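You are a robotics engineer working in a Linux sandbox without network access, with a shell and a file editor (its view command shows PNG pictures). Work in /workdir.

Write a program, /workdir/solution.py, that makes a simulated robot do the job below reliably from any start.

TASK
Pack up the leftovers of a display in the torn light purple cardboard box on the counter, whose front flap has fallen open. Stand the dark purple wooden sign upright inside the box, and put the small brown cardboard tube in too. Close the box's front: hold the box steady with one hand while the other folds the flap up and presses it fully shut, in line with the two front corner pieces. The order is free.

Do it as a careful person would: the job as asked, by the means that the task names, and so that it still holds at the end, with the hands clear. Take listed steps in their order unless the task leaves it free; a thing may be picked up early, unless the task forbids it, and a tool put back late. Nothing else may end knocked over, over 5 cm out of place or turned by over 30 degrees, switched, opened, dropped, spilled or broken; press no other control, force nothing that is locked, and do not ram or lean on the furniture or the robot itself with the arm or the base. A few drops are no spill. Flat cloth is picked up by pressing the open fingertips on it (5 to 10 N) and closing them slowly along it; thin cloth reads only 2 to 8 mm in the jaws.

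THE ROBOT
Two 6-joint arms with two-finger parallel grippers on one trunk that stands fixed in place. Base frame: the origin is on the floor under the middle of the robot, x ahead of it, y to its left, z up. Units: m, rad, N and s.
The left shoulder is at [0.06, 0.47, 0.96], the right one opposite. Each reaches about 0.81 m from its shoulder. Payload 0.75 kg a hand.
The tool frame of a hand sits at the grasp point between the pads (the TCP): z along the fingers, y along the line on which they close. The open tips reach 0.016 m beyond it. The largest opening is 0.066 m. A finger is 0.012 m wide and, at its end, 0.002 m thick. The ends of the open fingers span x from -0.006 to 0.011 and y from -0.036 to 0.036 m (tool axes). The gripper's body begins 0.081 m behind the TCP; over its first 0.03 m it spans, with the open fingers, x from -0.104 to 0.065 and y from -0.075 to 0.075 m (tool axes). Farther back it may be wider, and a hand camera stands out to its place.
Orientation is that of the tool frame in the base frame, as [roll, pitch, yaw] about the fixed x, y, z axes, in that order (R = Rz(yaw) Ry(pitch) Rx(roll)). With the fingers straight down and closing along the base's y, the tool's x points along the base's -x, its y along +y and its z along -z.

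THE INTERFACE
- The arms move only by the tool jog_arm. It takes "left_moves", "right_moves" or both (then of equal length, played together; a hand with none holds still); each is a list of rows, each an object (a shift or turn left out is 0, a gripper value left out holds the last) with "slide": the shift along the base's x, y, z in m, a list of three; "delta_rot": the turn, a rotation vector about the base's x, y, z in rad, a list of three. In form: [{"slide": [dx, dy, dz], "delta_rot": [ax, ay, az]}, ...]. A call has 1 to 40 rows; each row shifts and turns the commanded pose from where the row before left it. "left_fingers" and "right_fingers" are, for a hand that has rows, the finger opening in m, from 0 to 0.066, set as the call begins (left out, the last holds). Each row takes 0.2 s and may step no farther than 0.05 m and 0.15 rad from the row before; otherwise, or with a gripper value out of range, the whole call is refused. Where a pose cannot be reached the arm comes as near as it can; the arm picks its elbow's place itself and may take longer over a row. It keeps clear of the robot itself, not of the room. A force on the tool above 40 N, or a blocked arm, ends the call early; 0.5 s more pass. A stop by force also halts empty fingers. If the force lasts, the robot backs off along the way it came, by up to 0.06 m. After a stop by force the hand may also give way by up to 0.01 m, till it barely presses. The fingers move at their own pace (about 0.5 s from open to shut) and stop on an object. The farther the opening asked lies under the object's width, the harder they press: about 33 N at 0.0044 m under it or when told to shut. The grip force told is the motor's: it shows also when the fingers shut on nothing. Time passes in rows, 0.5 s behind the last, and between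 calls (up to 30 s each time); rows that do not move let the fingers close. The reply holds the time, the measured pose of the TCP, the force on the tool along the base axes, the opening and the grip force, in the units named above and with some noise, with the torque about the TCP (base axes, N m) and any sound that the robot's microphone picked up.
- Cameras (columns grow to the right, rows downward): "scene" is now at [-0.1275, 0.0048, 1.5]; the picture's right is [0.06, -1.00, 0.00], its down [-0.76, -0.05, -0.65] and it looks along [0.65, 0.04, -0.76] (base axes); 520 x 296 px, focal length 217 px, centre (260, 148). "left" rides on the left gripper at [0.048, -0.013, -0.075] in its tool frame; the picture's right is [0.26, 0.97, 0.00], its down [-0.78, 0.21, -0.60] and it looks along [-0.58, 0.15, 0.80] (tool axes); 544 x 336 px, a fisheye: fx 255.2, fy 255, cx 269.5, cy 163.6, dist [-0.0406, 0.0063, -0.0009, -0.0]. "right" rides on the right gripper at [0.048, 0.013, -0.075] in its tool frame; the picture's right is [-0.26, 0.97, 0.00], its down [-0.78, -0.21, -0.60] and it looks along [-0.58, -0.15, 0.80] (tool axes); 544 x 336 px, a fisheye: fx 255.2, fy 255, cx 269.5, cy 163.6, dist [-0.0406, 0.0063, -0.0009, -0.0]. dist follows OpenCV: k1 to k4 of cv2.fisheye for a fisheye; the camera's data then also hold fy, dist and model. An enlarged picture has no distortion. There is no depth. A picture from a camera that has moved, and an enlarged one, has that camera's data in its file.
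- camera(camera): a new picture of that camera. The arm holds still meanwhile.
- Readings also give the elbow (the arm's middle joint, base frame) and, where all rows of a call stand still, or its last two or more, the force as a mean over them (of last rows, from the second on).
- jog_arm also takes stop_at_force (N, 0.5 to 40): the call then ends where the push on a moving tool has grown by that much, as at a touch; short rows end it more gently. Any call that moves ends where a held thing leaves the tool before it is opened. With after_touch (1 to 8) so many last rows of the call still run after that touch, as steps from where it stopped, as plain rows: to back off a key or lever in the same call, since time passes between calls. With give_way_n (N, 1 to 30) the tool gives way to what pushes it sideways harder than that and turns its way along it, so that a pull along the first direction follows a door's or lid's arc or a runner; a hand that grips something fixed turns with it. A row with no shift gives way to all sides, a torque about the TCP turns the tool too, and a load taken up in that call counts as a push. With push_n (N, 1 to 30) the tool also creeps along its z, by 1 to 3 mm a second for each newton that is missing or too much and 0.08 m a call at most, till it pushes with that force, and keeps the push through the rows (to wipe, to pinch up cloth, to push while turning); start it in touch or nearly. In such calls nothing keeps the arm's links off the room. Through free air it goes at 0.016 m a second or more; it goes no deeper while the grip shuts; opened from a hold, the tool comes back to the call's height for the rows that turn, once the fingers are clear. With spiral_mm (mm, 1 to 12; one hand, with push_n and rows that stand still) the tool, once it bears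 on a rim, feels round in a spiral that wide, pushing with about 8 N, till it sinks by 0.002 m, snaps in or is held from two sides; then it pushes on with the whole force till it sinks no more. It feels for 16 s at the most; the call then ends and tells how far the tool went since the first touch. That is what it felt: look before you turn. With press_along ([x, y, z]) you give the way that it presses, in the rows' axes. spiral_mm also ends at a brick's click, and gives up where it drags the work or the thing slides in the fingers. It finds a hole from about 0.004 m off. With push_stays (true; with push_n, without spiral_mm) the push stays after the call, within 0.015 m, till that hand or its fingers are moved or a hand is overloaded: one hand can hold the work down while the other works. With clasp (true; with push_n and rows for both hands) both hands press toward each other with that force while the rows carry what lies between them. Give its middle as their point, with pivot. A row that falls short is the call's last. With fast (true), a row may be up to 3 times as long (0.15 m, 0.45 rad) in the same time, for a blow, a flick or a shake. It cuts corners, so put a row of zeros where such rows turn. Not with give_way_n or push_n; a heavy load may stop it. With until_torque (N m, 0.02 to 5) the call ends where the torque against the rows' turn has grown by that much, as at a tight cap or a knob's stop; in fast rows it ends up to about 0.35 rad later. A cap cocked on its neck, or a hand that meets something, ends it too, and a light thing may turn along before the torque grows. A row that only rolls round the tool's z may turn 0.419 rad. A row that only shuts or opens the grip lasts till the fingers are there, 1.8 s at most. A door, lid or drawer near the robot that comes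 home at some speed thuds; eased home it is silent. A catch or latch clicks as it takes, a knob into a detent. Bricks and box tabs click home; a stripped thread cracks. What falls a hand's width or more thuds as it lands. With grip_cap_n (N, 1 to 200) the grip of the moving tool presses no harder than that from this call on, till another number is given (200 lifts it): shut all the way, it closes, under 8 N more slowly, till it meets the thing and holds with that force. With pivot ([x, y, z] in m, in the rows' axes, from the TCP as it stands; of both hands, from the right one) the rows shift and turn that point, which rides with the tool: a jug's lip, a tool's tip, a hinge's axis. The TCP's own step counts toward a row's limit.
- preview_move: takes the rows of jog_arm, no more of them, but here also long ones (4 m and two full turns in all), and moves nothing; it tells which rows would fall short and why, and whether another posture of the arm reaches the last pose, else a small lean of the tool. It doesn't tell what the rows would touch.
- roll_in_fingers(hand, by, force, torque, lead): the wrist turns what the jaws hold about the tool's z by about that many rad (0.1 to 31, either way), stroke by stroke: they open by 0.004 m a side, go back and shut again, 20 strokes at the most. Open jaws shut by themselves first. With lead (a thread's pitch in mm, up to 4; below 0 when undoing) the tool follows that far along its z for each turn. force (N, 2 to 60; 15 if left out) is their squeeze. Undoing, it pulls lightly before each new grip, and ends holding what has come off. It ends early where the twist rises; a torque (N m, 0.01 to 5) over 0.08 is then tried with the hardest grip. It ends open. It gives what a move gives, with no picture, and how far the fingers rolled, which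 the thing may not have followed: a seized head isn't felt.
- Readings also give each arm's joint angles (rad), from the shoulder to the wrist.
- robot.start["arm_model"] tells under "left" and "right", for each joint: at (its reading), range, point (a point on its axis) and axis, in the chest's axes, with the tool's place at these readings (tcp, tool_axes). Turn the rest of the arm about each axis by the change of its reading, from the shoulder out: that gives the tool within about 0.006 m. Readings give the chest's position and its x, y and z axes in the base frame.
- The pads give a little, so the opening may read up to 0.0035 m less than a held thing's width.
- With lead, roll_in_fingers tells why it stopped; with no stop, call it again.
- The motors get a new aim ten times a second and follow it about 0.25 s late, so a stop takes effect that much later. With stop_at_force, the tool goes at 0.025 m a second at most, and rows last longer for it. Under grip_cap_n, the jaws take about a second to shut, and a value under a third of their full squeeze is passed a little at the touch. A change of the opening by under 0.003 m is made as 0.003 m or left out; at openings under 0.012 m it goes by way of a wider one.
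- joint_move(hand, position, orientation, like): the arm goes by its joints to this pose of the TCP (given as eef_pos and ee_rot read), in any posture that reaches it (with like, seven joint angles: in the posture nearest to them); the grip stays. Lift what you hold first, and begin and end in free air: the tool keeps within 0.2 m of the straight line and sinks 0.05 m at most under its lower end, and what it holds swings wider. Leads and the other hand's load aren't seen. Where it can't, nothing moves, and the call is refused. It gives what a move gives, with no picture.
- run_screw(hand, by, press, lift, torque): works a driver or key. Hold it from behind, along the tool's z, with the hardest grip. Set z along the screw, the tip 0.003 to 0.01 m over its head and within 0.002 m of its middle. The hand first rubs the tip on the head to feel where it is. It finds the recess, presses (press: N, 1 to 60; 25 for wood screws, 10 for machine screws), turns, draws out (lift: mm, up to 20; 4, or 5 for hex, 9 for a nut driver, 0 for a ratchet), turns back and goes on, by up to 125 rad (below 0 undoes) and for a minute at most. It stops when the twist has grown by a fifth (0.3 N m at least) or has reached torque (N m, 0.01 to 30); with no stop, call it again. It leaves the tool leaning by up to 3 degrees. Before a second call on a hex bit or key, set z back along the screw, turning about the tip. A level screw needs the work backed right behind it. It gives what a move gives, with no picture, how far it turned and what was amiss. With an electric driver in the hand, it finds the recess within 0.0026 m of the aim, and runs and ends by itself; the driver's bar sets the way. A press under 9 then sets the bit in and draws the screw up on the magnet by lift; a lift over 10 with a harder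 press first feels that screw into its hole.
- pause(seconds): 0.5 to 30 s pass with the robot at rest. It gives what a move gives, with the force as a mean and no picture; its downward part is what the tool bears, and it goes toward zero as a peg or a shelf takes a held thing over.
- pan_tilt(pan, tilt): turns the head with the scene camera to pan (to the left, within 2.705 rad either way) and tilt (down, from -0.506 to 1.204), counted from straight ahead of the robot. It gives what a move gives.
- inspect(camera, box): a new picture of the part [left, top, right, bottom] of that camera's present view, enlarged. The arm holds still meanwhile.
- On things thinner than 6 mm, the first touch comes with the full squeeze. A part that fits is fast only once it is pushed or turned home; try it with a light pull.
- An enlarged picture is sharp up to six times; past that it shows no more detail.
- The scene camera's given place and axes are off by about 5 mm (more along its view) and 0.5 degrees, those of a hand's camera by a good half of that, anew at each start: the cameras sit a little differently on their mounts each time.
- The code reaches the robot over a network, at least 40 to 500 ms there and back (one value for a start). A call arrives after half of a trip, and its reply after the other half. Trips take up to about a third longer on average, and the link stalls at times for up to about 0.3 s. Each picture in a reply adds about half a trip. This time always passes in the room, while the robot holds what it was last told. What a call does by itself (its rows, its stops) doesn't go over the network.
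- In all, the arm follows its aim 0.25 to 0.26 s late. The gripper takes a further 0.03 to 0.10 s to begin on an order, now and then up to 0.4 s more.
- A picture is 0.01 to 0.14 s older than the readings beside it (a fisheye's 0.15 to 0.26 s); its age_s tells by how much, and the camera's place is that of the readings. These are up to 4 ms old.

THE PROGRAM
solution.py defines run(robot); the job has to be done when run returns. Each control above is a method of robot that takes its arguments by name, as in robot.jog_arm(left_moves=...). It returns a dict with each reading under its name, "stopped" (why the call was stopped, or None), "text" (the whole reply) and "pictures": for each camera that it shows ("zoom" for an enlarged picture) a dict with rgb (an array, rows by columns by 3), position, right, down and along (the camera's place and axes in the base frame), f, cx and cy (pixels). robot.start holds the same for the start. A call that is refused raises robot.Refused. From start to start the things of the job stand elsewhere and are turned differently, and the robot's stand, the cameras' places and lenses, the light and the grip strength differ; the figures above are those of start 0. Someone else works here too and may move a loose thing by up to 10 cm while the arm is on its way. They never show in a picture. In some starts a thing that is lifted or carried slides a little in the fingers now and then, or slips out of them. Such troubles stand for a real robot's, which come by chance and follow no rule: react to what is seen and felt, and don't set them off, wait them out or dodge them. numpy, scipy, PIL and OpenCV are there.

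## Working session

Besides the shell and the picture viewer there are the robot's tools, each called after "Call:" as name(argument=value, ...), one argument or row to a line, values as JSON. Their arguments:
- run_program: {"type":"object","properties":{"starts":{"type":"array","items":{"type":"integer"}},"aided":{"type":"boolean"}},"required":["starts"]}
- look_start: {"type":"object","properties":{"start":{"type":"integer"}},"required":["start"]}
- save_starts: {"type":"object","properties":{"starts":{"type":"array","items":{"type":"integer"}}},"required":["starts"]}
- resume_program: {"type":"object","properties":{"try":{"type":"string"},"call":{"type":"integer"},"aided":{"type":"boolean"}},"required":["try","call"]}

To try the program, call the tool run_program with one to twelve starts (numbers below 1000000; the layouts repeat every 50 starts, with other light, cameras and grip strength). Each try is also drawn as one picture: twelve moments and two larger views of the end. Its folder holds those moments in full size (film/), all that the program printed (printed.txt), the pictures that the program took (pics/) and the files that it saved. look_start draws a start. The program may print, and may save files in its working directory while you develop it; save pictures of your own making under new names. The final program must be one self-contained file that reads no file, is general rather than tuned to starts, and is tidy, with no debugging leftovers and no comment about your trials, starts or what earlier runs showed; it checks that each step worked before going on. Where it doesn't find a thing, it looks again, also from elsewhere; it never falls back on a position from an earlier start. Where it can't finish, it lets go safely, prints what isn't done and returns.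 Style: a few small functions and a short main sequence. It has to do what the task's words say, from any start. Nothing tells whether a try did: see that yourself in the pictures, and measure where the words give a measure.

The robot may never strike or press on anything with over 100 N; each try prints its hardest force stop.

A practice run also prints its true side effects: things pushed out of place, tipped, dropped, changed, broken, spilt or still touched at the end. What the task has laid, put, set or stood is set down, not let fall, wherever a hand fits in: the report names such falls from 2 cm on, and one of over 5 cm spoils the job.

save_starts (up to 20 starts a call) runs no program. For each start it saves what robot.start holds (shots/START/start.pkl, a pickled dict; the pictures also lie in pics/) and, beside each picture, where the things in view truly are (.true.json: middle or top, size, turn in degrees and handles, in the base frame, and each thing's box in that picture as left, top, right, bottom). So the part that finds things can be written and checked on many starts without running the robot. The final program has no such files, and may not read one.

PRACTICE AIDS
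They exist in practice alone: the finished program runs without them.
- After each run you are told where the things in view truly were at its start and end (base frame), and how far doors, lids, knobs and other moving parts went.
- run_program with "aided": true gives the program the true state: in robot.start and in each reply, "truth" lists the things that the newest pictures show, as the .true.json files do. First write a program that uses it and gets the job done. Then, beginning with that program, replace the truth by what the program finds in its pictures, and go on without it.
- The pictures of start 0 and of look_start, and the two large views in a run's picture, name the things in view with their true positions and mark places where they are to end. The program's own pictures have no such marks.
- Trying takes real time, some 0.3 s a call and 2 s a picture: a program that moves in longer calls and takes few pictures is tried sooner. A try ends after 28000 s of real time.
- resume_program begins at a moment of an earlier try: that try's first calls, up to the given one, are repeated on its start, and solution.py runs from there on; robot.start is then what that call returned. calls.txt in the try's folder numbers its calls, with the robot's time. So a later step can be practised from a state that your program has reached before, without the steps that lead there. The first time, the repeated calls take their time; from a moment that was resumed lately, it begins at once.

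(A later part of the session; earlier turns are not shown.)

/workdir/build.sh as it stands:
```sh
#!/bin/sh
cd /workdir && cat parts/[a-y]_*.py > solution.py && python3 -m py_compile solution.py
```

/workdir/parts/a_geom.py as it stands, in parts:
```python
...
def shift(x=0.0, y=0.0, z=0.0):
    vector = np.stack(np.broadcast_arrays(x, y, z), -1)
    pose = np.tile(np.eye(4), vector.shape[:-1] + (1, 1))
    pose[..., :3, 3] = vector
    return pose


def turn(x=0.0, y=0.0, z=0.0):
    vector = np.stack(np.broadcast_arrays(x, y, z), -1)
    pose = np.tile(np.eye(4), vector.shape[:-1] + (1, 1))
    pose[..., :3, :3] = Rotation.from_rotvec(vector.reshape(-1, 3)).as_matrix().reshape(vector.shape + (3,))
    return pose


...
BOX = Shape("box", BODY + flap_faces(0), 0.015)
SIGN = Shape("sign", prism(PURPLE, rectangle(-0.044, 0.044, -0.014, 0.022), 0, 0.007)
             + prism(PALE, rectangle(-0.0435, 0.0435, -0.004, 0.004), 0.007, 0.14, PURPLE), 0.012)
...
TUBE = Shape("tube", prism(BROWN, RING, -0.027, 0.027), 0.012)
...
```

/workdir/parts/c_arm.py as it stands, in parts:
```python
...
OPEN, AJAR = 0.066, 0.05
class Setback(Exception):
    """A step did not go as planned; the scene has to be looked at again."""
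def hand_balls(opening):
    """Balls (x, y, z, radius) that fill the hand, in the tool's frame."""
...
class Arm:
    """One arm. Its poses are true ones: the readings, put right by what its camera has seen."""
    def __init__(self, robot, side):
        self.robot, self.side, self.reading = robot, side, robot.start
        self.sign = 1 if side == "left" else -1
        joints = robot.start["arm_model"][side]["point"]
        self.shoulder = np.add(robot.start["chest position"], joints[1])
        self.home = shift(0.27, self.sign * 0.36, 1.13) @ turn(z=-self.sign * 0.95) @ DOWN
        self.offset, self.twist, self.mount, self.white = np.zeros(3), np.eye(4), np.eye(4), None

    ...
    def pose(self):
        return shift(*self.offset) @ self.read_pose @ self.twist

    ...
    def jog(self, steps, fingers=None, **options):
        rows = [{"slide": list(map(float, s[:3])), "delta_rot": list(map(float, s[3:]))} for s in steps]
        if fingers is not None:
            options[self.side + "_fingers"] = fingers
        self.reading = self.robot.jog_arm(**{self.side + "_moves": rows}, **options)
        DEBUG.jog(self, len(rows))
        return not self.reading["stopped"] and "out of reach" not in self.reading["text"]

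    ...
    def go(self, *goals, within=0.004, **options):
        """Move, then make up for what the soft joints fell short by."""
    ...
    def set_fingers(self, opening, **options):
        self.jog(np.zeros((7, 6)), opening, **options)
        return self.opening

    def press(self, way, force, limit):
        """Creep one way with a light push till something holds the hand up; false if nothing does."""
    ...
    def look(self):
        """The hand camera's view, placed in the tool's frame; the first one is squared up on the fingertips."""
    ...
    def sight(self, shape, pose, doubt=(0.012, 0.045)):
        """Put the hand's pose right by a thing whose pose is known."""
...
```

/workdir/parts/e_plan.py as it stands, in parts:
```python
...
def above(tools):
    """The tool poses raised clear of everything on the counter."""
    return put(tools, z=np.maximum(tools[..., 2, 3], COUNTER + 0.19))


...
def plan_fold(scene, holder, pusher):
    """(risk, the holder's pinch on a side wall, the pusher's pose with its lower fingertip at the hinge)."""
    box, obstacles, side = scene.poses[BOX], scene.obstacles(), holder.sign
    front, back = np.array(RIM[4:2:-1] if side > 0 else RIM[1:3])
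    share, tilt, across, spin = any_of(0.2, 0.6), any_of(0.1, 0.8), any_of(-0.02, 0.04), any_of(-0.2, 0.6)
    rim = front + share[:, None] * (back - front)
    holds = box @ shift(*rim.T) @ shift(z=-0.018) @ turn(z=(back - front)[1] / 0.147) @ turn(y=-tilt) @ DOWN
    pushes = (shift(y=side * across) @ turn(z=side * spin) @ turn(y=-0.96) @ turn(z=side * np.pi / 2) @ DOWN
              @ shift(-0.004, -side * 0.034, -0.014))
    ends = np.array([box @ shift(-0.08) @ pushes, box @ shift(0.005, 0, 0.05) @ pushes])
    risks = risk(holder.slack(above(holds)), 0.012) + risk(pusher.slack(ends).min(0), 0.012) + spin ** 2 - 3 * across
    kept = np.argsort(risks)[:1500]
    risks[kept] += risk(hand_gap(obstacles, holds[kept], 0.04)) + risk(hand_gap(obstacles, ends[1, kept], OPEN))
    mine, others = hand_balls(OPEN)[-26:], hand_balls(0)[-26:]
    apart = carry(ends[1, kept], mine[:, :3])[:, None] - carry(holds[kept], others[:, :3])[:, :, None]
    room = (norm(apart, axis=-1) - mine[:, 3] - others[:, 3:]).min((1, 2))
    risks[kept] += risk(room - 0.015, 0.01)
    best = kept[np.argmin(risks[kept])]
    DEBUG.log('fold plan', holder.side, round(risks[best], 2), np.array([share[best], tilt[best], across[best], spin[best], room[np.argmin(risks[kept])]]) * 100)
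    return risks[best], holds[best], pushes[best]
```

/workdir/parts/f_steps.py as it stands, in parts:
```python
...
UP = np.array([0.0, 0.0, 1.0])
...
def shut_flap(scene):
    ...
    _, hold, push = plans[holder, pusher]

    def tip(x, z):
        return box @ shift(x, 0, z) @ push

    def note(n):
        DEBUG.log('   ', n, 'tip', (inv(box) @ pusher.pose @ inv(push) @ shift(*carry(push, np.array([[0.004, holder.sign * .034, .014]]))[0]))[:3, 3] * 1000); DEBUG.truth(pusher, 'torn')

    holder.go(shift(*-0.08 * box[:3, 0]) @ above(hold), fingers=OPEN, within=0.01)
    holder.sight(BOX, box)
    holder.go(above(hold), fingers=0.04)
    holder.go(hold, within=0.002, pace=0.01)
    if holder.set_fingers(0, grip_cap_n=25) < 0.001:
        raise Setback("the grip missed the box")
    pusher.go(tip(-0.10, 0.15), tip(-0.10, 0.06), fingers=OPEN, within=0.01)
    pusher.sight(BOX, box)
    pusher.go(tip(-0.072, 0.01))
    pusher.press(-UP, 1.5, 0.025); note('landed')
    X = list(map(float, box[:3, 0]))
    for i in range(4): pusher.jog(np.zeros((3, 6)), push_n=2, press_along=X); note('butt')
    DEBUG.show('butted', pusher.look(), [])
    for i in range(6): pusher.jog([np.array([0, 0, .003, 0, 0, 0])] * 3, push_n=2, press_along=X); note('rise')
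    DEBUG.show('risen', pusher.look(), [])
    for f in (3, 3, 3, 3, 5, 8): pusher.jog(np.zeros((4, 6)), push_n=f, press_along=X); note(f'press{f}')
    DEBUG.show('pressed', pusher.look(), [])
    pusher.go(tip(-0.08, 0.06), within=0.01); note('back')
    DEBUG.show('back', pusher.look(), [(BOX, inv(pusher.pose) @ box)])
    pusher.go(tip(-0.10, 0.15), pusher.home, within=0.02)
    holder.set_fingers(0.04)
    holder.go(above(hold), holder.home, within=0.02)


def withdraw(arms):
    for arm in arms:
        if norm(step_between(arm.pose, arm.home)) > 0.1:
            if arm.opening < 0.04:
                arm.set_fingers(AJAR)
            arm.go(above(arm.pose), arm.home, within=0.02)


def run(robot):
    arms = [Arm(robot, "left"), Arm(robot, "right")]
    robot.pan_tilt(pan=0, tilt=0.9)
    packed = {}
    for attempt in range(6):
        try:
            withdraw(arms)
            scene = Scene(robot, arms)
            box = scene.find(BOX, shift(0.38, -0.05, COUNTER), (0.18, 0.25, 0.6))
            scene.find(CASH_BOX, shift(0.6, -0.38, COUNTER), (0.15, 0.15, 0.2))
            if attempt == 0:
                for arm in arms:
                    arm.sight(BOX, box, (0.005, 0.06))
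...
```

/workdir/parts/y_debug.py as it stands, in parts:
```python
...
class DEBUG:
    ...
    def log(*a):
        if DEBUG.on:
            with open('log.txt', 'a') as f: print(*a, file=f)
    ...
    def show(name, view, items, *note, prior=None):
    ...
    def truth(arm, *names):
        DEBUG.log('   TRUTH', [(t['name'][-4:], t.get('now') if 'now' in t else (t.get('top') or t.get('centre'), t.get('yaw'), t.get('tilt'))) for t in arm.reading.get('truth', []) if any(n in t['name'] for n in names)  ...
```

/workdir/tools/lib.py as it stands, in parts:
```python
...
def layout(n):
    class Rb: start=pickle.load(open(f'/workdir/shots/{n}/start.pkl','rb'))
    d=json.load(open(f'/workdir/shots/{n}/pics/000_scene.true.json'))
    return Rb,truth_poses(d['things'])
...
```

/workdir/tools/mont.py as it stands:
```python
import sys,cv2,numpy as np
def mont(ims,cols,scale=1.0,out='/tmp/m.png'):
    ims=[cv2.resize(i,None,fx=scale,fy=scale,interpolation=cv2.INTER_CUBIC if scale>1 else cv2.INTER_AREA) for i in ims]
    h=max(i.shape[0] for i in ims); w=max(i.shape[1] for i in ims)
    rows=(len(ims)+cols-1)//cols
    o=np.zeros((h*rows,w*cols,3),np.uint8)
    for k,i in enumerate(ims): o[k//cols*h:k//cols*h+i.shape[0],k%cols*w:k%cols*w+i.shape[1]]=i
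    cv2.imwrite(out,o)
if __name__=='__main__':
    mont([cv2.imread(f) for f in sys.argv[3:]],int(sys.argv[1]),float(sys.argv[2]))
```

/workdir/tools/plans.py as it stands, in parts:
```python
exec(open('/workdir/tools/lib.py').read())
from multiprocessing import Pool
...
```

```bash
cd /workdir && cat > tools/lg.sh <<'EOF'
#!/bin/sh
# compact log: no moves
grep -v -e miss\  -e '^ *[0-9.]* [lr] [0-9]* at .*[0-9]$' /workdir/runs/$1*/log.txt | tr -s ' ' | sed "s/[(),']//g" | cut -c1-${2:-150}
EOF
chmod +x tools/lg.sh; tools/lg.sh 012 | grep -v -A0 TRUTH | grep -v '^--' | head -48; python3 tools/mont.py 6 0.4 $(ls runs/012_start9/dbg_*.png | grep -v confirm)
```

```text
PIC 1 confirm [box 0.55 1.88] [351.1 -56.6 860. ] -5.690053784309852
PIC 2 confirm [cash box 0.84 0.89] [ 603.8 -374.6 860. ] 0.8091335223758416
mount [ 3.6 0.7 -1.5]
PIC 3 sight_left [box 0.7 1.25] [ 1. 0.3 0.4 -5.3 -0.4 1.3]
mount [ 1.4 1.8 -1.9]
PIC 4 sight_right [box 0.58 1.95] [12.8 2.7 -0.8 -3.6 -1.3 4.8]
PIC 5 confirm [sign 0.67 0.59] [304.4 241.9 860. ] 83.75484970327356
PIC 6 confirm [tube 0.96 0.15] [ 302.8 -367.7 887. ] -33.32716243964014
PLAN tube right 0.5126638636125054 [ inf 10.7 10.7 20.9 36.8 40.7 57.9] [113.8 -54.7 31. ]
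PIC 7 sight_right [tube 0.9 0.13] [ 6.5 3.4 6.3 -0.7 -5.3 -0. ]
PIC 8 sight_right [tube 0.88 0.16] [ 1. -0.1 -1.5 -0.9 -0.3 -0.2]
PIC 9 at [tube 0.44 0.16]
PIC 10 porch [box 0.1 0.96 tube 0.17 0.16]
PIC 11 confirm [box 0.6 0.86] [352.8 -57.8 860. ] -5.581394046841763
PIC 12 sight_right [box 0.42 1.0] [-5.3 6.5 -1.3 -1.2 -0.4 3.7]
PIC 13 sight_right [box 0.61 0.09] [-2.3 -2.6 -1.1 -1. 0. -0.4]
PIC 14 left_it [tube 0.01 0.13]
PIC 15 confirm [box 0.55 1.88] [351.1 -56.7 860. ] -5.661106088623445
PIC 16 confirm [cash box 0.86 0.89] [ 603.9 -374.5 860. ] 0.8204047656608995
PIC 17 confirm [sign 0.67 0.59] [304.4 241.9 860. ] 83.73324136480949
PLAN sign left 0.3526726447373879 [ inf 12. 27.8 16.8 60.9 30.1 30.1] [82.9 38.3 4. ]
PIC 18 sight_left [sign 0.46 0.67] [ 8.1 3.9 6. -7.3 4.1 3.2]
PIC 19 sight_left [sign 0.35 0.67] [-1.5 -0.8 1.6 -0.2 0.7 0.3]
PIC 20 at [sign 0.11 0.7]
PIC 21 porch [box -0.01 0.57 sign 0.2 0.53]
PIC 22 confirm [box 0.53 1.55] [351.1 -57.2 860. ] -5.717720440010778
PIC 23 sight_left [box 0.61 0.6] [-6.8 -4.3 3.6 -1.2 0.6 -0.7]
PIC 24 sight_left [box 0.72 0.58] [-0.5 4.7 1.7 -0. -2.3 -2.3]
PIC 25 left_it [sign 0.22 0.61]
PIC 26 confirm [box 0.54 1.88] [351.4 -57.1 860. ] -5.638832393917438
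PIC 27 confirm [cash box 0.85 0.89] [ 603.8 -374.6 860. ] 0.7580234847111601
PIC 28 confirm [sign 0.53 0.62] [441.6 -29.3 864. ] 93.10033502619683
fold plan left 0.15 [58. 44.8 3. 6.1 3.9]
fold plan right 0.02 [56.8 12.4 3.3 9.9 5.4]
PIC 29 sight_right [box 0.65 0.77] [ 1.2 -3.8 -5.7 -2.3 0.5 0.9]
PIC 30 sight_left [box 0.41 0.77] [ -4.7 -3.3 -23.1 -4.7 3.1 -3.3]
 landed tip [-71.4 -34.5 -1.1]
 butt tip [-71.1 -35.1 -1.1]
 butt tip [-71. -35.1 -1.1]
 butt tip [-71. -35. -1.1]
 butt tip [-71. -35. -1.1]
PIC 31 butted []
 rise tip [-71.1 -35. -1.1]
 rise tip [-65.7 -32.3 0.1]
 rise tip [-60.1 -32.2 4.8]
 rise tip [-54.6 -31.6 9.2]
 rise tip [-49.1 -31.1 13.3]
 rise tip [-43.2 -31.7 21.6]
```

View /tmp/m.png

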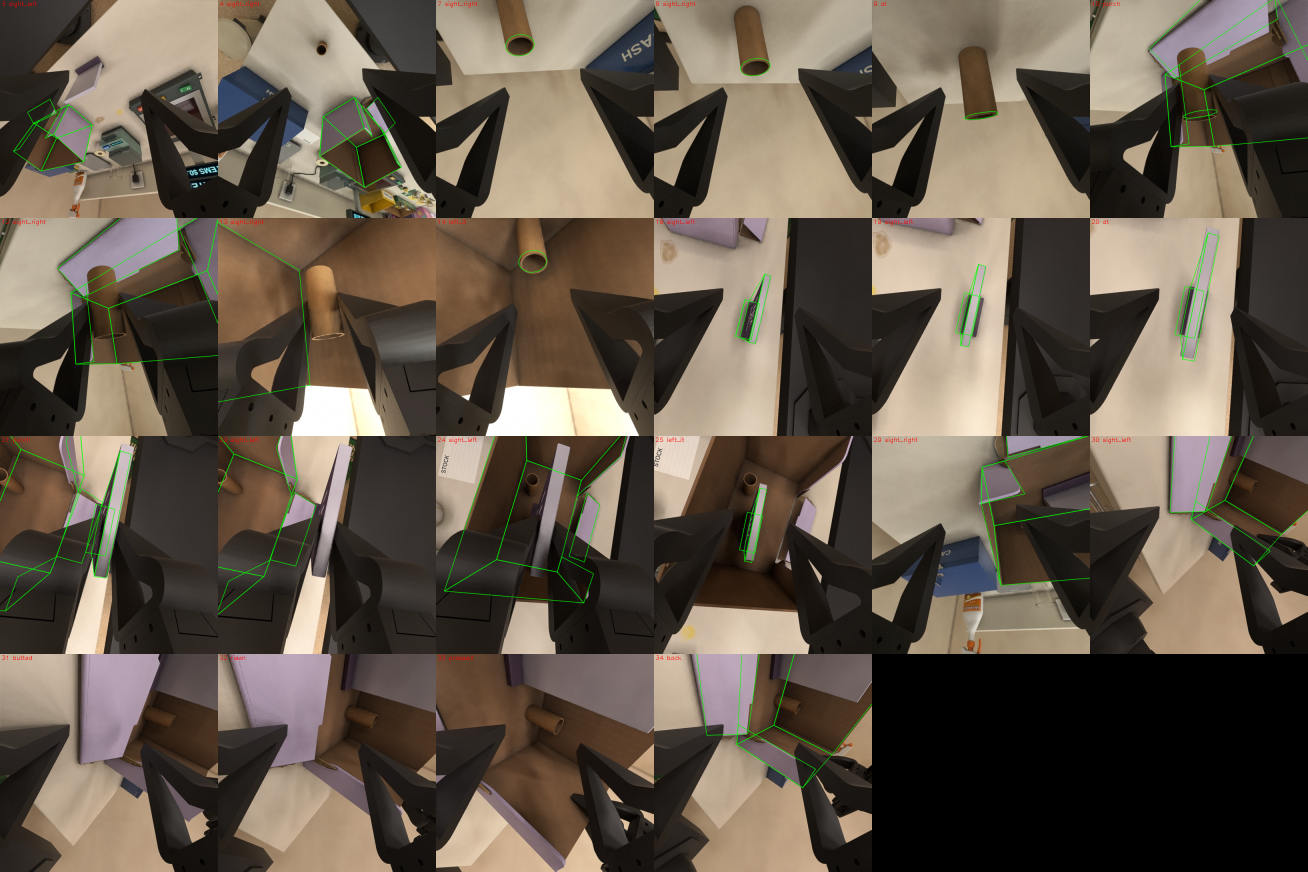

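```bash
cd /workdir && awk '/PIC 30/{f=1} f' runs/012_start9/log.txt | grep -v TRUTH | head -16 | tr -s ' ' | cut -c1-120; awk '/PIC 13/{f=1} f' runs/012_start9/log.txt | head -12 | tr -s ' ' | cut -c1-150;  awk '/PIC 24/{f=1} f' runs/012_start9/log.txt | head -16 | tr -s ' ' | cut -c1-150; grep -n camera runs/012_start9/calls.txt | grep -v inspect | cut -c1-60
```

```text
PIC 30 sight_left [('box', 0.41, 0.77)] [ -4.7 -3.3 -23.1 -4.7 3.1 -3.3]
 153.4 l 3 at [279.9 -87.8 42.2] F [-1.6, 18.0, 1.8] w 0.0655 0.1
 miss [ 3.7 -0.5 3.7 -8.2 -6.7 7.2]
 154.4 l 2 at [282.9 -88.4 43.9] F [-2.1, 18.6, 2.5] w 0.0655 0.1
 miss [ 0.7 0.1 2. -2.2 1. 1. ]
 156.1 l 5 at [283.9 -89.1 38.8] F [-1.6, 2.0, 4.3] w 0.0655 0.1
 157.7 l 5 at [283.8 -89.6 34.9] F [-0.9, -1.8, 6.7] w 0.0655 0.1
 159.3 l 5 at [283.8 -89.6 34.9] F [-1.6, -0.1, 5.4] w 0.0654 0.1
 landed tip [-71.4 -34.5 -1.1]
 160.6 l 3 at [284. -90.3 34.9] F [-5.3, 12.0, 7.3] w 0.0654 0.1
 butt tip [-71.1 -35.1 -1.1]
 161.8 l 3 at [284.1 -90.3 34.9] F [-5.2, 13.6, 7.5] w 0.0654 0.0
 butt tip [-71. -35.1 -1.1]
 163.0 l 3 at [284.1 -90.2 34.9] F [-4.1, 11.8, 7.1] w 0.0654 0.0
 butt tip [-71. -35. -1.1]
 164.2 l 3 at [284.1 -90.2 34.9] F [-4.9, 12.3, 6.6] w 0.0654 0.0
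PIC 13 sight_right [('box', 0.61, 0.09)] [-2.3 -2.6 -1.1 -1. 0. -0.4]
 52.8 r 7 at [ 463.2 -120.7 55.9] F [2.1, 4.2, 6.2] w 0.0249 8.1
 miss [ -2.2 -2.9 -5. -14.2 5.5 -2. ]
 53.9 r 2 at [ 461.7 -124.3 50.7] F [0.8, 1.6, 5.2] w 0.0249 8.3
 miss [-0.7 0.7 0.2 -1.5 4.2 -0.7]
 TRUTH [('sign', ([0.296, 0.234, 0.93], 83.0, 0)), (' box', ([0.419, -0.068, 0.864], -98.0, None)), ('core', ([0.453, -0.128, 0.904], 138.0, 1)), ('fl
 55.6 r 5 at [ 461.7 -124.6 43.9] F [3.0, 4.3, 5.9] w 0.0249 8.2
 57.2 r 5 at [ 462. -124.3 38.7] F [1.9, 4.8, 7.7] w 0.0249 7.9
 58.8 r 5 at [ 462.1 -124.3 38.5] F [3.0, 5.7, 6.8] w 0.0249 8.1
 TRUTH [('sign', ([0.296, 0.234, 0.93], 83.0, 0)), (' box', ([0.419, -0.068, 0.864], -98.0, None)), ('core', ([0.453, -0.127, 0.892], 138.0, 0)), ('fl
 61.0 r 7 at [ 461.7 -124.4 36.5] F [-0.8, -1.4, 4.6] w 0.0498 0.0
 63.3 r 7 at [ 459.7 -126.1 80. ] F [-0.9, -0.5, -8.9] w 0.0498 0.1
PIC 24 sight_left [('box', 0.72, 0.58)] [-0.5 4.7 1.7 -0. -2.3 -2.3]
 110.4 l 7 at [438.6 -12.2 142.3] F [2.6, -1.8, 4.5] w 0.0082 33.0
 miss [-1.4 -1.3 -5.3 4.2 10.8 -2.8]
 111.4 l 2 at [437.1 -13.4 136.4] F [-7.3, 8.8, -1.8] w 0.0082 32.6
 miss [ 0.1 -0.1 0.6 1.7 -0.8 -3.1]
 TRUTH [('sign', ([0.43, -0.036, 0.943], 92.0, 2)), (' box', ([0.419, -0.068, 0.864], -98.0, None)), ('core', ([0.453, -0.127, 0.892], 138.0, 1)), ('f
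 113.0 l 5 at [437.6 -13.2 127.6] F [3.5, -2.5, 6.4] w 0.0082 32.8
 114.7 l 5 at [437.6 -13.7 127.5] F [6.2, -4.7, 8.6] w 0.0082 33.4
 TRUTH [('sign', ([0.431, -0.036, 0.934], 92.0, 1)), (' box', ([0.419, -0.068, 0.864], -98.0, None)), ('core', ([0.454, -0.127, 0.892], 138.0, 1)), ('
 116.9 l 7 at [437. -13.2 125. ] F [0.9, 0.9, 4.5] w 0.0496 0.0
 118.9 l 7 at [436. -14. 185.1] F [-18.5, 18.6, -8.6] w 0.0496 0.0
 miss [ 1.2 0.5 5.9 1.6 -5.1 3.8]
PIC 25 left_it [('sign', 0.22, 0.61)]
 127.9 l 35 at [274.7 354.3 273.6] F [8.4, -5.4, 6.4] w 0.0496 0.0
 miss [ -4.7 5.7 -3.6 -13.9 -31. -5.7]
PIC 26 confirm [('box', 0.54, 1.88)] [351.4 -57.1 860. ] -5.638832393917438
4:4 7.0 s camera
46:46 73.0 s camera
81:81 128.0 s camera
```

```bash
cd /workdir && python3 - <<'EOF'
exec(open('/workdir/tools/lib.py').read())
S=np.array([[*Arm(layout(n)[0],'left').shoulder,*Arm(layout(n)[0],'right').shoulder,*layout(n)[0].start['chest position']] for n in range(40)]);print(S.mean(0),S.std(0))
s=open('parts/c_arm.py').read()
s=s.replace('''        joints = robot.start["arm_model"][side]["point"]
        self.shoulder = np.add(robot.start["chest position"], joints[1])
''','''        self.shoulder = np.add(robot.start["chest position"], [0.06, self.sign * 0.47, 0])
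''')
open('parts/c_arm.py','w').write(s)
s=open('parts/f_steps.py').read()
a=s.index("    X = list(map"); b=s.index("    DEBUG.show('pressed'")
s=s[:a]+'''    X = list(map(float, box[:3, 0]))
    for i in range(4): pusher.jog([np.r_[box[:3, 0] * 0.002, 0, 0, 0]] * 3, push_n=1, press_along=[0, 0, -1]); note('slide')
    DEBUG.show('butted', pusher.look(), [])
    for i in range(6): pusher.jog([np.array([0, 0, .003, 0, 0, 0])] * 3, push_n=3, press_along=X); note('rise')
    DEBUG.show('risen', pusher.look(), [])
    for f in (3, 3, 3, 3, 5, 8): pusher.jog(np.zeros((4, 6)), push_n=f, press_along=X); note(f'press{f}')
'''+s[b:]
s=s.replace("    packed = {}\n","    packed = {TUBE: shift(.114, -.055, .031), SIGN: shift(.083, .038, .004) @ turn(z=1.72)} if robot.start['time'] > 0 else {}\n")
s=s.replace("[:3, 3] * 1000); DEBUG.truth(pusher, 'torn')","[:3, 3] * 1000, pusher.reading[pusher.side + '_ft_force'], holder.side, pusher.reading[holder.side + '_ft_force'], [t.get('now') if 'now' in t else (t.get('top'),t.get('yaw')) for t in pusher.reading.get('truth', []) if 'flap' in t['name'] or ('top' in t and 'torn' in t['name'])])")
open('parts/f_steps.py','w').write(s)
EOF
./build.sh
```

```text
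[ 0.06  0.47  0.96  0.06 -0.47  0.96  0.   -0.    0.96] [0.0001 0.0001 0.0001 0.0001 0.0001 0.0001 0.0001 0.0001 0.0001]
```

Call:
resume_program(
  try="012_start9",
  call=80,
  aided=true,
)

```text
start 9: the program ran to its end; ended at 205 s after 55 calls; force stops 0; side effects: none; picture: runs/013_start9/film.png
truly, at the start (base frame, m): desk sign middle [0.296, 0.234, 0.93], turned 83.0 degrees; torn display box top [0.419, -0.068, 0.864], turned -98.0 degrees; spent label core middle [0.293, -0.372, 0.887], turned 111.0 degrees; torn display box middle [0.417, -0.068, 0.945], turned -98.0 degrees; torn box flap middle [0.313, -0.061, 0.869], turned to 0.3 degrees (shut 88.0, open 0.0); price checker switch middle [0.506, 0.437, 0.899], turned to 12.0 degrees (shut -12.0, open 12.0); void key middle [0.506, 0.36, 0.898], slid to -0.0 (shut 0.0, open 0.003); clear key middle [0.506, 0.3, 0.898], slid to -0.0 (shut 0.0, open 0.003); mint swirl lid middle [0.55, 0.565, 0.883], turned -90.0 degrees; cash box key middle [0.522, -0.38, 0.946], turned to 0.0 degrees (shut 0.0, open 90.0); mint lip balm tester middle [0.55, 0.565, 0.866], turned -90.0 degrees; lemon swirl lid middle [0.55, 0.64, 0.883], turned -90.0 degrees; lemon lip balm tester middle [0.55, 0.64, 0.866], turned -90.0 degrees; cash box lid middle [0.587, -0.38, 0.95], turned to -0.0 degrees (shut 0.0, open 105.0)
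truly, at the end (base frame, m): desk sign middle [0.421, -0.037, 0.933], turned 93.0 degrees; torn display box top [0.412, -0.071, 0.863], turned -98.0 degrees; spent label core middle [0.447, -0.129, 0.89], turned 138.0 degrees; torn display box middle [0.41, -0.071, 0.944], turned -98.0 degrees; torn box flap middle [0.31, -0.066, 0.88], turned to 22.1 degrees (shut 88.0, open 0.0); cash box key middle [0.522, -0.38, 0.946], turned to 0.0 degrees (shut 0.0, open 90.0); void key middle [0.506, 0.36, 0.898], slid to -0.0 (shut 0.0, open 0.003); clear key middle [0.506, 0.3, 0.898], slid to -0.0 (shut 0.0, open 0.003); price checker switch middle [0.506, 0.437, 0.899], turned to 12.0 degrees (shut -12.0, open 12.0); cash box lid middle [0.587, -0.38, 0.95], turned to -0.0 degrees (shut 0.0, open 105.0); cash box middle [0.59, -0.38, 0.897], turned -90.0 degrees; mint swirl lid middle [0.55, 0.565, 0.883], turned -90.0 degrees
truly, parts that move: torn box flap turns from 88 (shut) to 0 (open) degrees: 0.3 at the start, 0.1 to 50.9 on the way, 22.1 at the end; price checker switch turns from -12 (shut) to 12 (open) degrees: 12 at the start, 12 to 12 on the way, 12 at the end; void key slides from 0 (shut) to 3 (open) mm: -0 at the start, -0 to -0 on the way, -0 at the end; clear key slides from 0 (shut) to 3 (open) mm: -0 at the start, -0 to -0 on the way, -0 at the end; cash box key turns from 0 (shut) to 90 (open) degrees: 0 at the start, 0 to 0 on the way, 0 at the end; cash box lid turns from 0 (shut) to 105 (open) degrees: -0 at the start, -0 to -0 on the way, -0 at the end; top supply chest drawer slides from 0 (shut) to 615 (open) mm: 0 at the start, 0 to 0 on the way, 0 at the end; second supply chest drawer slides from 0 (shut) to 615 (open) mm: 0 at the start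, 0 to 0 on the way, 0 at the end
```

```bash
cd /workdir && tools/lg.sh 013 | tail -n +8
```

```text
fold plan left 0.44 [58.2 66.2 2.2 15. 2.6]
fold plan right 0.06 [58.6 12.3 3. 19.9 6.1]
PIC 6 sight_right [box 0.42 1.07] [10.3 -0.4 5.2 1.6 -4.2 2.8]
PIC 7 sight_left [box 0.43 0.8] [ 4.9 2.6 -0.5 0.8 1.5 3.7]
 landed tip [-74.4 -31. 7. ] [-1.9 -2.4 5.7] right [-2.4 -1.7 1.4] [[0.419 -0.073 0.864] -99.0 0.2]
 slide tip [-74.7 -31.3 7. ] [-7.8 17.5 8.3] right [-1.9 -2.1 1.5] [[0.419 -0.073 0.864] -99.0 0.2]
 slide tip [-70. -31.7 6.9] [-7.1 17.2 5.8] right [-2.3 -2.7 2.7] [[0.418 -0.073 0.864] -99.0 0.2]
 slide tip [-63.6 -31.4 7.2] [-6.3 15.9 5.4] right [-2.8 -2.1 3.6] [[0.419 -0.073 0.864] -99.0 0.2]
 slide tip [-56.9 -31.4 6.8] [-7.2 17.6 4.8] right [-2.3 -2.1 1.9] [[0.419 -0.073 0.864] -99.0 0.2]
PIC 8 butted []
 rise tip [-52.2 -29. 7.3] [-3.0 15.1 -0.1] right [-2.2 -2.1 2.8] [[0.419 -0.073 0.864] -99.0 0.1]
 rise tip [-47.5 -28.4 10.4] [-3.7 11.2 -1.8] right [-2.1 -2.3 2.2] [[0.421 -0.074 0.864] -99.0 0.8]
 rise tip [-46.6 -28.9 12.7] [-3.2 9.0 -3.6] right [-1.3 -3.0 1.4] [[0.422 -0.075 0.864] -99.0 3.6]
 rise tip [-43.4 -30.4 17.1] [-6.9 6.4 -5.4] right [-0.5 -3.4 3.2] [[0.424 -0.077 0.864] -99.0 8.6]
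 rise tip [-41.7 -30.4 23.3] [-5.9 1.4 -6.4] right [-0.1 -4.0 3.2] [[0.424 -0.077 0.864] -99.0 15.1]
 rise tip [-34.7 -30.8 36.5] [-4.4 1.8 -4.3] right [0.1 -4.0 3.1] [[0.425 -0.078 0.864] -99.0 30.3]
PIC 9 risen []
 press3 tip [-30.4 -31. 41.9] [-7.9 5.2 -2.0] right [0.0 -4.6 2.9] [[0.425 -0.078 0.864] -99.0 37.0]
 press3 tip [-30. -31.1 42.1] [-7.9 6.3 -0.6] right [-0.2 -4.1 3.0] [[0.425 -0.078 0.864] -99.0 37.8]
 press3 tip [-29.9 -31.1 42.2] [-8.0 4.8 -1.4] right [-0.2 -3.8 2.9] [[0.425 -0.078 0.864] -99.0 37.9]
 press3 tip [-28.8 -31.1 43.2] [-8.5 6.4 -0.4] right [0.6 -4.9 2.9] [[0.425 -0.078 0.864] -99.0 39.1]
 press5 tip [-27.3 -31.6 44.8] [-8.7 7.7 0.0] right [0.3 -5.3 2.9] [[0.425 -0.078 0.864] -99.0 41.2]
 press8 tip [-21.1 -32. 50.4] [-9.9 9.2 3.4] right [0.4 -5.2 4.2] [[0.426 -0.079 0.865] -99.0 49.6]
PIC 10 pressed []
 back tip [-79.5 -29.6 59.8] [1.5 -13.4 -5.0] right [-4.0 -2.0 2.0] [[0.411 -0.071 0.864] -98.0 22.4]
PIC 11 back [box 0.11 0.83]
PIC 12 confirm [box 0.4 1.86] [344.7 -59.9 860. ] -5.233665304870768
```

```bash
cd /workdir && python3 - <<'EOF'
import cv2,glob,numpy as np
fs=sorted(glob.glob('runs/013_start9/dbg_0*.png'))
ims=[cv2.imread(f) for f in fs]
row=[cv2.resize(ims[i][60:360,40:340],(400,400)) for i in (7,8,9)]
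row2=[cv2.resize(ims[i],(400,400)) for i in (5,6,10)]
cv2.imwrite('/tmp/m.png',np.vstack([np.hstack(row),np.hstack(row2)]))
EOF
```

```text
(no output)
```

View /tmp/m.png

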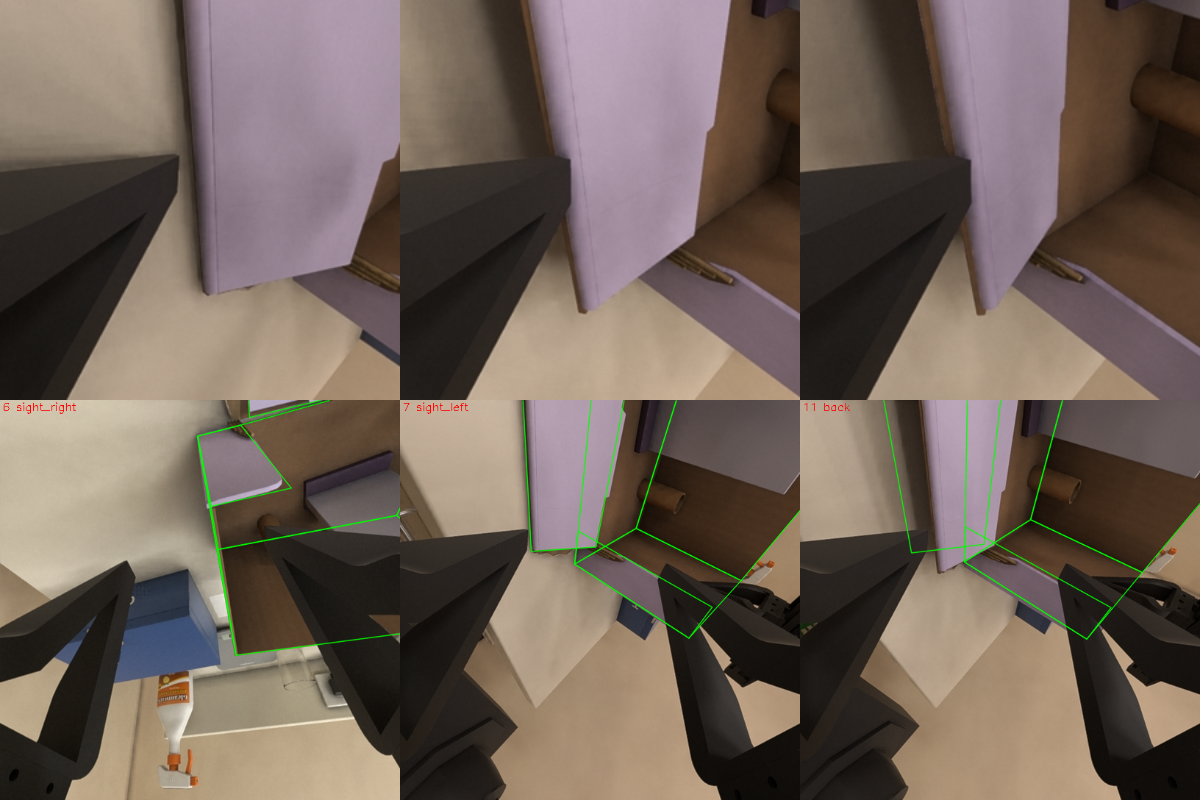

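```bash
cd /workdir && python3 - <<'EOF'
s=open('parts/f_steps.py').read()
a=s.index("    holder.go(shift(*-0.08"); b=s.index("    DEBUG.show('pressed'")
s=s[:a]+'''    def arc(angle, radius):
        return tip(-radius * np.cos(angle), radius * np.sin(angle))

    holder.go(box @ shift(-0.12, -holder.sign * 0.05) @ inv(box) @ above(hold), fingers=OPEN, within=0.01)
    holder.sight(BOX, box)
    holder.go(above(hold), fingers=0.04)
    holder.go(hold, within=0.002, pace=0.01)
    if holder.set_fingers(0, grip_cap_n=25) < 0.001:
        raise Setback("the grip missed the box")
    holder.jog(np.zeros((5, 6)), push_n=6, press_along=[0, 0, -1], push_stays=True)
    aside = box @ shift(y=pusher.sign * 0.1) @ inv(box)
    pusher.go(aside @ tip(-0.10, 0.15), aside @ tip(-0.10, 0.05), fingers=OPEN, within=0.01)
    pusher.sight(BOX, box)
    pusher.go(tip(-0.085, 0.02), tip(-0.072, 0.008))
    pusher.press(-UP, 1.5, 0.025); note('landed')
    pusher.offset[2] += tip(0, 0)[2, 3] - pusher.pose[2, 3]
    X = list(map(float, box[:3, 0]))
    for i in range(4): pusher.jog([np.r_[box[:3, 0] * 0.002, 0, 0, 0]] * 3, push_n=1, press_along=[0, 0, -1]); note('slide')
    DEBUG.show('butted', pusher.look(), [])
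    for i in range(6): pusher.jog([np.array([0, 0, .003, 0, 0, 0])] * 3, push_n=2, press_along=X); note('rise')
    DEBUG.show('risen', pusher.look(), [])
    pusher.go(box @ shift(-0.018, 0, 0.012) @ inv(box) @ pusher.pose, within=0.006); note('off')
    pusher.go(arc(0.2, 0.075)); note('down')
    for a in (0.3, 0.6, 0.9, 1.2): pusher.go(arc(a, 0.042), within=0.02, pace=0.005); note('arc')
    for f in (2, 2, 2, 2, 3, 5, 8): pusher.jog(np.zeros((4, 6)), push_n=f, press_along=X); note(f'press{f}')
'''+s[b:]
s=s.replace("pusher.go(tip(-0.08, 0.06), within=0.01)","pusher.go(tip(-0.08, 0.04), within=0.01)")
open('parts/f_steps.py','w').write(s)
EOF
./build.sh
```

```text
(no output)
```

Call:
resume_program(
  try="012_start9",
  call=80,
  aided=true,
)

```text
start 9: the program ran to its end; ended at 222 s after 68 calls; force stops 0; side effects: none; picture: runs/014_start9/film.png
truly, at the start (base frame, m): desk sign middle [0.296, 0.234, 0.93], turned 83.0 degrees; torn display box top [0.419, -0.068, 0.864], turned -98.0 degrees; spent label core middle [0.293, -0.372, 0.887], turned 111.0 degrees; torn display box middle [0.417, -0.068, 0.945], turned -98.0 degrees; torn box flap middle [0.313, -0.061, 0.869], turned to 0.3 degrees (shut 88.0, open 0.0); price checker switch middle [0.506, 0.437, 0.899], turned to 12.0 degrees (shut -12.0, open 12.0); void key middle [0.506, 0.36, 0.898], slid to -0.0 (shut 0.0, open 0.003); clear key middle [0.506, 0.3, 0.898], slid to -0.0 (shut 0.0, open 0.003); mint swirl lid middle [0.55, 0.565, 0.883], turned -90.0 degrees; cash box key middle [0.522, -0.38, 0.946], turned to 0.0 degrees (shut 0.0, open 90.0); mint lip balm tester middle [0.55, 0.565, 0.866], turned -90.0 degrees; lemon swirl lid middle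 [0.55, 0.64, 0.883], turned -90.0 degrees; lemon lip balm tester middle [0.55, 0.64, 0.866], turned -90.0 degrees; cash box lid middle [0.587, -0.38, 0.95], turned to -0.0 degrees (shut 0.0, open 105.0)
truly, at the end (base frame, m): desk sign middle [0.432, -0.043, 0.934], turned 91.0 degrees; torn display box top [0.422, -0.077, 0.864], turned -99.0 degrees; spent label core middle [0.454, -0.136, 0.892], turned 137.0 degrees; torn display box middle [0.419, -0.076, 0.945], turned -99.0 degrees; torn box flap middle [0.351, -0.072, 0.893], turned to 88.0 degrees (shut 88.0, open 0.0); cash box key middle [0.522, -0.38, 0.946], turned to 0.0 degrees (shut 0.0, open 90.0); void key middle [0.506, 0.36, 0.898], slid to -0.0 (shut 0.0, open 0.003); clear key middle [0.506, 0.3, 0.898], slid to -0.0 (shut 0.0, open 0.003); price checker switch middle [0.506, 0.437, 0.899], turned to 12.0 degrees (shut -12.0, open 12.0); cash box lid middle [0.587, -0.38, 0.95], turned to -0.0 degrees (shut 0.0, open 105.0); cash box middle [0.59, -0.38, 0.897], turned -90.0 degrees
truly, parts that move: torn box flap turns from 88 (shut) to 0 (open) degrees: 0.3 at the start, 0.2 to 88 on the way, 88 at the end; price checker switch turns from -12 (shut) to 12 (open) degrees: 12 at the start, 12 to 12 on the way, 12 at the end; void key slides from 0 (shut) to 3 (open) mm: -0 at the start, -0 to -0 on the way, -0 at the end; clear key slides from 0 (shut) to 3 (open) mm: -0 at the start, -0 to -0 on the way, -0 at the end; cash box key turns from 0 (shut) to 90 (open) degrees: 0 at the start, 0 to 0 on the way, 0 at the end; cash box lid turns from 0 (shut) to 105 (open) degrees: -0 at the start, -0 to -0 on the way, -0 at the end; print key slides from 0 (shut) to 3 (open) mm: -0 at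 the start, -0 to -0 on the way, -0 at the end; top supply chest drawer slides from 0 (shut) to 615 (open) mm: 0 at the start, 0 to 0 on the way, 0 at the end
```

```bash
cd /workdir && tools/lg.sh 014 | tail -n +10
```

```text
PIC 6 sight_right [box 0.53 1.16] [12.3 8.3 3.4 1.3 -4.2 2. ]
PIC 7 sight_left [box 0.47 1.77] [ 3.3 12.3 -1.5 1.3 2.3 4.2]
 landed tip [-72.2 -32.6 6.5] [-3.8 9.4 6.0] right [2.4 2.6 11.3] [[0.417 -0.078 0.864] -98.0 0.3]
 slide tip [-69.9 -33.4 -0.1] [-8.4 15.3 6.6] right [5.2 4.7 13.5] [[0.417 -0.078 0.864] -98.0 0.3]
 slide tip [-62.4 -33.2 -0.2] [-6.3 16.6 6.3] right [5.3 4.6 14.8] [[0.417 -0.078 0.864] -98.0 0.3]
 slide tip [-56.8 -34.6 -0.3] [-6.4 17.7 5.7] right [7.2 5.2 14.2] [[0.417 -0.078 0.864] -98.0 0.3]
 slide tip [-54. -36. -0.3] [-8.5 17.4 5.1] right [6.3 3.7 11.3] [[0.42 -0.079 0.864] -99.0 0.3]
PIC 8 butted []
 rise tip [-53.4 -33.8 -0.6] [-4.9 11.0 0.5] right [9.5 5.0 13.9] [[0.421 -0.079 0.864] -99.0 0.3]
 rise tip [-53.4 -32.5 -0.3] [-4.5 10.6 -3.4] right [7.7 4.5 13.2] [[0.421 -0.079 0.864] -99.0 0.3]
 rise tip [-52.6 -32.2 1.4] [-3.9 4.5 -6.8] right [7.4 3.5 13.7] [[0.421 -0.079 0.864] -99.0 0.2]
 rise tip [-50.4 -31.9 4.3] [-5.2 3.1 -8.1] right [7.1 4.0 13.4] [[0.421 -0.079 0.864] -99.0 2.6]
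 rise tip [-48. -31.9 15.1] [-3.2 -1.6 -7.2] right [8.3 4.1 14.4] [[0.421 -0.079 0.864] -99.0 13.8]
 rise tip [-43.5 -32. 25.3] [-3.0 3.1 -5.1] right [7.5 5.1 12.3] [[0.422 -0.079 0.864] -99.0 25.0]
PIC 9 risen []
 off tip [-64.1 -31.3 37.1] [1.3 -23.2 -3.1] right [4.0 4.7 11.1] [[0.414 -0.073 0.866] -98.0 31.5]
 down tip [-73.4 -31. 18.4] [-0.3 6.4 4.0] right [3.1 2.8 12.1] [[0.415 -0.073 0.866] -98.0 31.5]
 arc tip [-43.8 -29.7 10.4] [-4.3 18.8 2.9] right [4.9 5.2 13.7] [[0.415 -0.073 0.866] -98.0 31.5]
 arc tip [-35. -31.2 19.6] [-2.8 17.2 -0.9] right [3.6 5.1 14.1] [[0.415 -0.073 0.866] -98.0 32.8]
 arc tip [-26.3 -29.6 24.8] [-3.9 10.7 -2.7] right [3.6 4.7 13.6] [[0.415 -0.074 0.866] -98.0 48.0]
 arc tip [-14.5 -31.1 36.4] [-2.3 9.1 -3.6] right [3.3 4.2 11.1] [[0.415 -0.074 0.866] -98.0 74.2]
 press2 tip [ -6.9 -31. 41. ] [-3.5 7.8 -1.9] right [2.6 3.0 14.9] [[0.416 -0.074 0.866] -98.0 86.6]
 195.7 l 4 at [349.9 -98.1 84.4] F [-7.7 20.1 -0.4] w 0.0659 0.8 heard: thud
 press2 tip [ -4.6 -35.9 48.4] [-7.7 20.1 -0.4] right [4.0 3.4 12.9] [[0.417 -0.074 0.866] -98.0 88.0]
 press2 tip [ -3.3 -35.1 48.6] [-6.2 16.3 0.9] right [3.5 1.4 13.0] [[0.419 -0.075 0.866] -99.0 88.0]
 press2 tip [ -2.8 -35.4 49.5] [-7.1 13.6 2.0] right [4.8 2.9 13.1] [[0.419 -0.075 0.866] -99.0 88.0]
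 press3 tip [ -2.4 -35.4 49.5] [-10.2 22.0 1.0] right [5.5 3.6 13.2] [[0.42 -0.075 0.866] -99.0 88.0]
 press5 tip [ -2.1 -36. 49.3] [-10.2 22.5 -0.1] right [5.4 3.3 13.3] [[0.42 -0.075 0.866] -99.0 88.0]
 press8 tip [ -0.5 -37.3 48.8] [-12.5 22.8 1.4] right [5.7 3.8 14.2] [[0.422 -0.076 0.866] -99.0 88.0]
PIC 10 pressed []
 back tip [-80.4 -28.9 37.1] [0.8 -0.5 -8.4] right [5.5 2.4 14.0] [[0.422 -0.076 0.866] -99.0 88.0]
PIC 11 back [box -0.03 0.79]
PIC 12 confirm [box 0.38 1.88] [355. -63.1 860. ] -6.853607122413853
```

```bash
cd /workdir && python3 - <<'EOF'
s=open('parts/e_plan.py').read()
s=s.replace("turn(y=-0.96)","turn(y=-0.75)").replace("-side * 0.034","-side * 0.002").replace("ends[1, kept], OPEN))","ends[1, kept], 0))").replace("hand_balls(OPEN)[-26:]","hand_balls(0)[-26:]")
open('parts/e_plan.py','w').write(s)
s=open('parts/f_steps.py').read()
s=s.replace("holder.sign * .034","holder.sign * .002").replace("pusher.go(tip(-0.085, 0.02), tip(-0.072, 0.008))","pusher.go(tip(-0.09, 0.05), tip(-0.075, 0.012), fingers=0)").replace("aside @ tip(-0.10, 0.05)","aside @ tip(-0.09, 0.08)")
s=s.replace("                for arm in arms:\n","                for arm in arms:\n                    arm.set_fingers(OPEN)\n")
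s=s.replace("for f in (2, 2, 2, 2, 3, 5, 8)","for f in (1, 1, 1, 2, 4)")
open('parts/f_steps.py','w').write(s)
EOF
./build.sh
```

```text
(no output)
```

Call:
resume_program(
  try="012_start9",
  call=80,
  aided=true,
)

```text
start 9: the program ran to its end; ended at 223 s after 67 calls; force stops 0; side effects: none; picture: runs/015_start9/film.png
truly, at the start (base frame, m): desk sign middle [0.296, 0.234, 0.93], turned 83.0 degrees; torn display box top [0.419, -0.068, 0.864], turned -98.0 degrees; spent label core middle [0.293, -0.372, 0.887], turned 111.0 degrees; torn display box middle [0.417, -0.068, 0.945], turned -98.0 degrees; torn box flap middle [0.313, -0.061, 0.869], turned to 0.3 degrees (shut 88.0, open 0.0); price checker switch middle [0.506, 0.437, 0.899], turned to 12.0 degrees (shut -12.0, open 12.0); void key middle [0.506, 0.36, 0.898], slid to -0.0 (shut 0.0, open 0.003); clear key middle [0.506, 0.3, 0.898], slid to -0.0 (shut 0.0, open 0.003); mint swirl lid middle [0.55, 0.565, 0.883], turned -90.0 degrees; cash box key middle [0.522, -0.38, 0.946], turned to 0.0 degrees (shut 0.0, open 90.0); mint lip balm tester middle [0.55, 0.565, 0.866], turned -90.0 degrees; lemon swirl lid middle [0.55, 0.64, 0.883], turned -90.0 degrees; lemon lip balm tester middle [0.55, 0.64, 0.866], turned -90.0 degrees; cash box lid middle [0.587, -0.38, 0.95], turned to -0.0 degrees (shut 0.0, open 105.0)
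truly, at the end (base frame, m): desk sign middle [0.434, -0.039, 0.934], turned 91.0 degrees; torn display box top [0.423, -0.07, 0.864], turned -99.0 degrees; spent label core middle [0.456, -0.13, 0.892], turned 137.0 degrees; torn display box middle [0.421, -0.07, 0.945], turned -99.0 degrees; torn box flap middle [0.353, -0.066, 0.894], turned to 88.0 degrees (shut 88.0, open 0.0); cash box key middle [0.522, -0.38, 0.946], turned to 0.0 degrees (shut 0.0, open 90.0); void key middle [0.506, 0.36, 0.898], slid to -0.0 (shut 0.0, open 0.003); clear key middle [0.506, 0.3, 0.898], slid to -0.0 (shut 0.0, open 0.003); price checker switch middle [0.506, 0.437, 0.899], turned to 12.0 degrees (shut -12.0, open 12.0); cash box lid middle [0.587, -0.38, 0.95], turned to -0.0 degrees (shut 0.0, open 105.0); cash box middle [0.59, -0.38, 0.897], turned -90.0 degrees; mint swirl lid middle [0.55, 0.565, 0.883], turned -90.0 degrees
truly, parts that move: torn box flap turns from 88 (shut) to 0 (open) degrees: 0.3 at the start, 0.2 to 88 on the way, 88 at the end; price checker switch turns from -12 (shut) to 12 (open) degrees: 12 at the start, 12 to 12 on the way, 12 at the end; void key slides from 0 (shut) to 3 (open) mm: -0 at the start, -0 to -0 on the way, -0 at the end; clear key slides from 0 (shut) to 3 (open) mm: -0 at the start, -0 to -0 on the way, -0 at the end; cash box key turns from 0 (shut) to 90 (open) degrees: 0 at the start, 0 to 0 on the way, 0 at the end; cash box lid turns from 0 (shut) to 105 (open) degrees: -0 at the start, -0 to -0 on the way, -0 at the end; print key slides from 0 (shut) to 3 (open) mm: -0 at the start, -0 to -0 on the way, -0 at the end; top supply chest drawer slides from 0 (shut) to 615 (open) mm: 0 at the start, 0 to 0 on the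 way, 0 at the end
```

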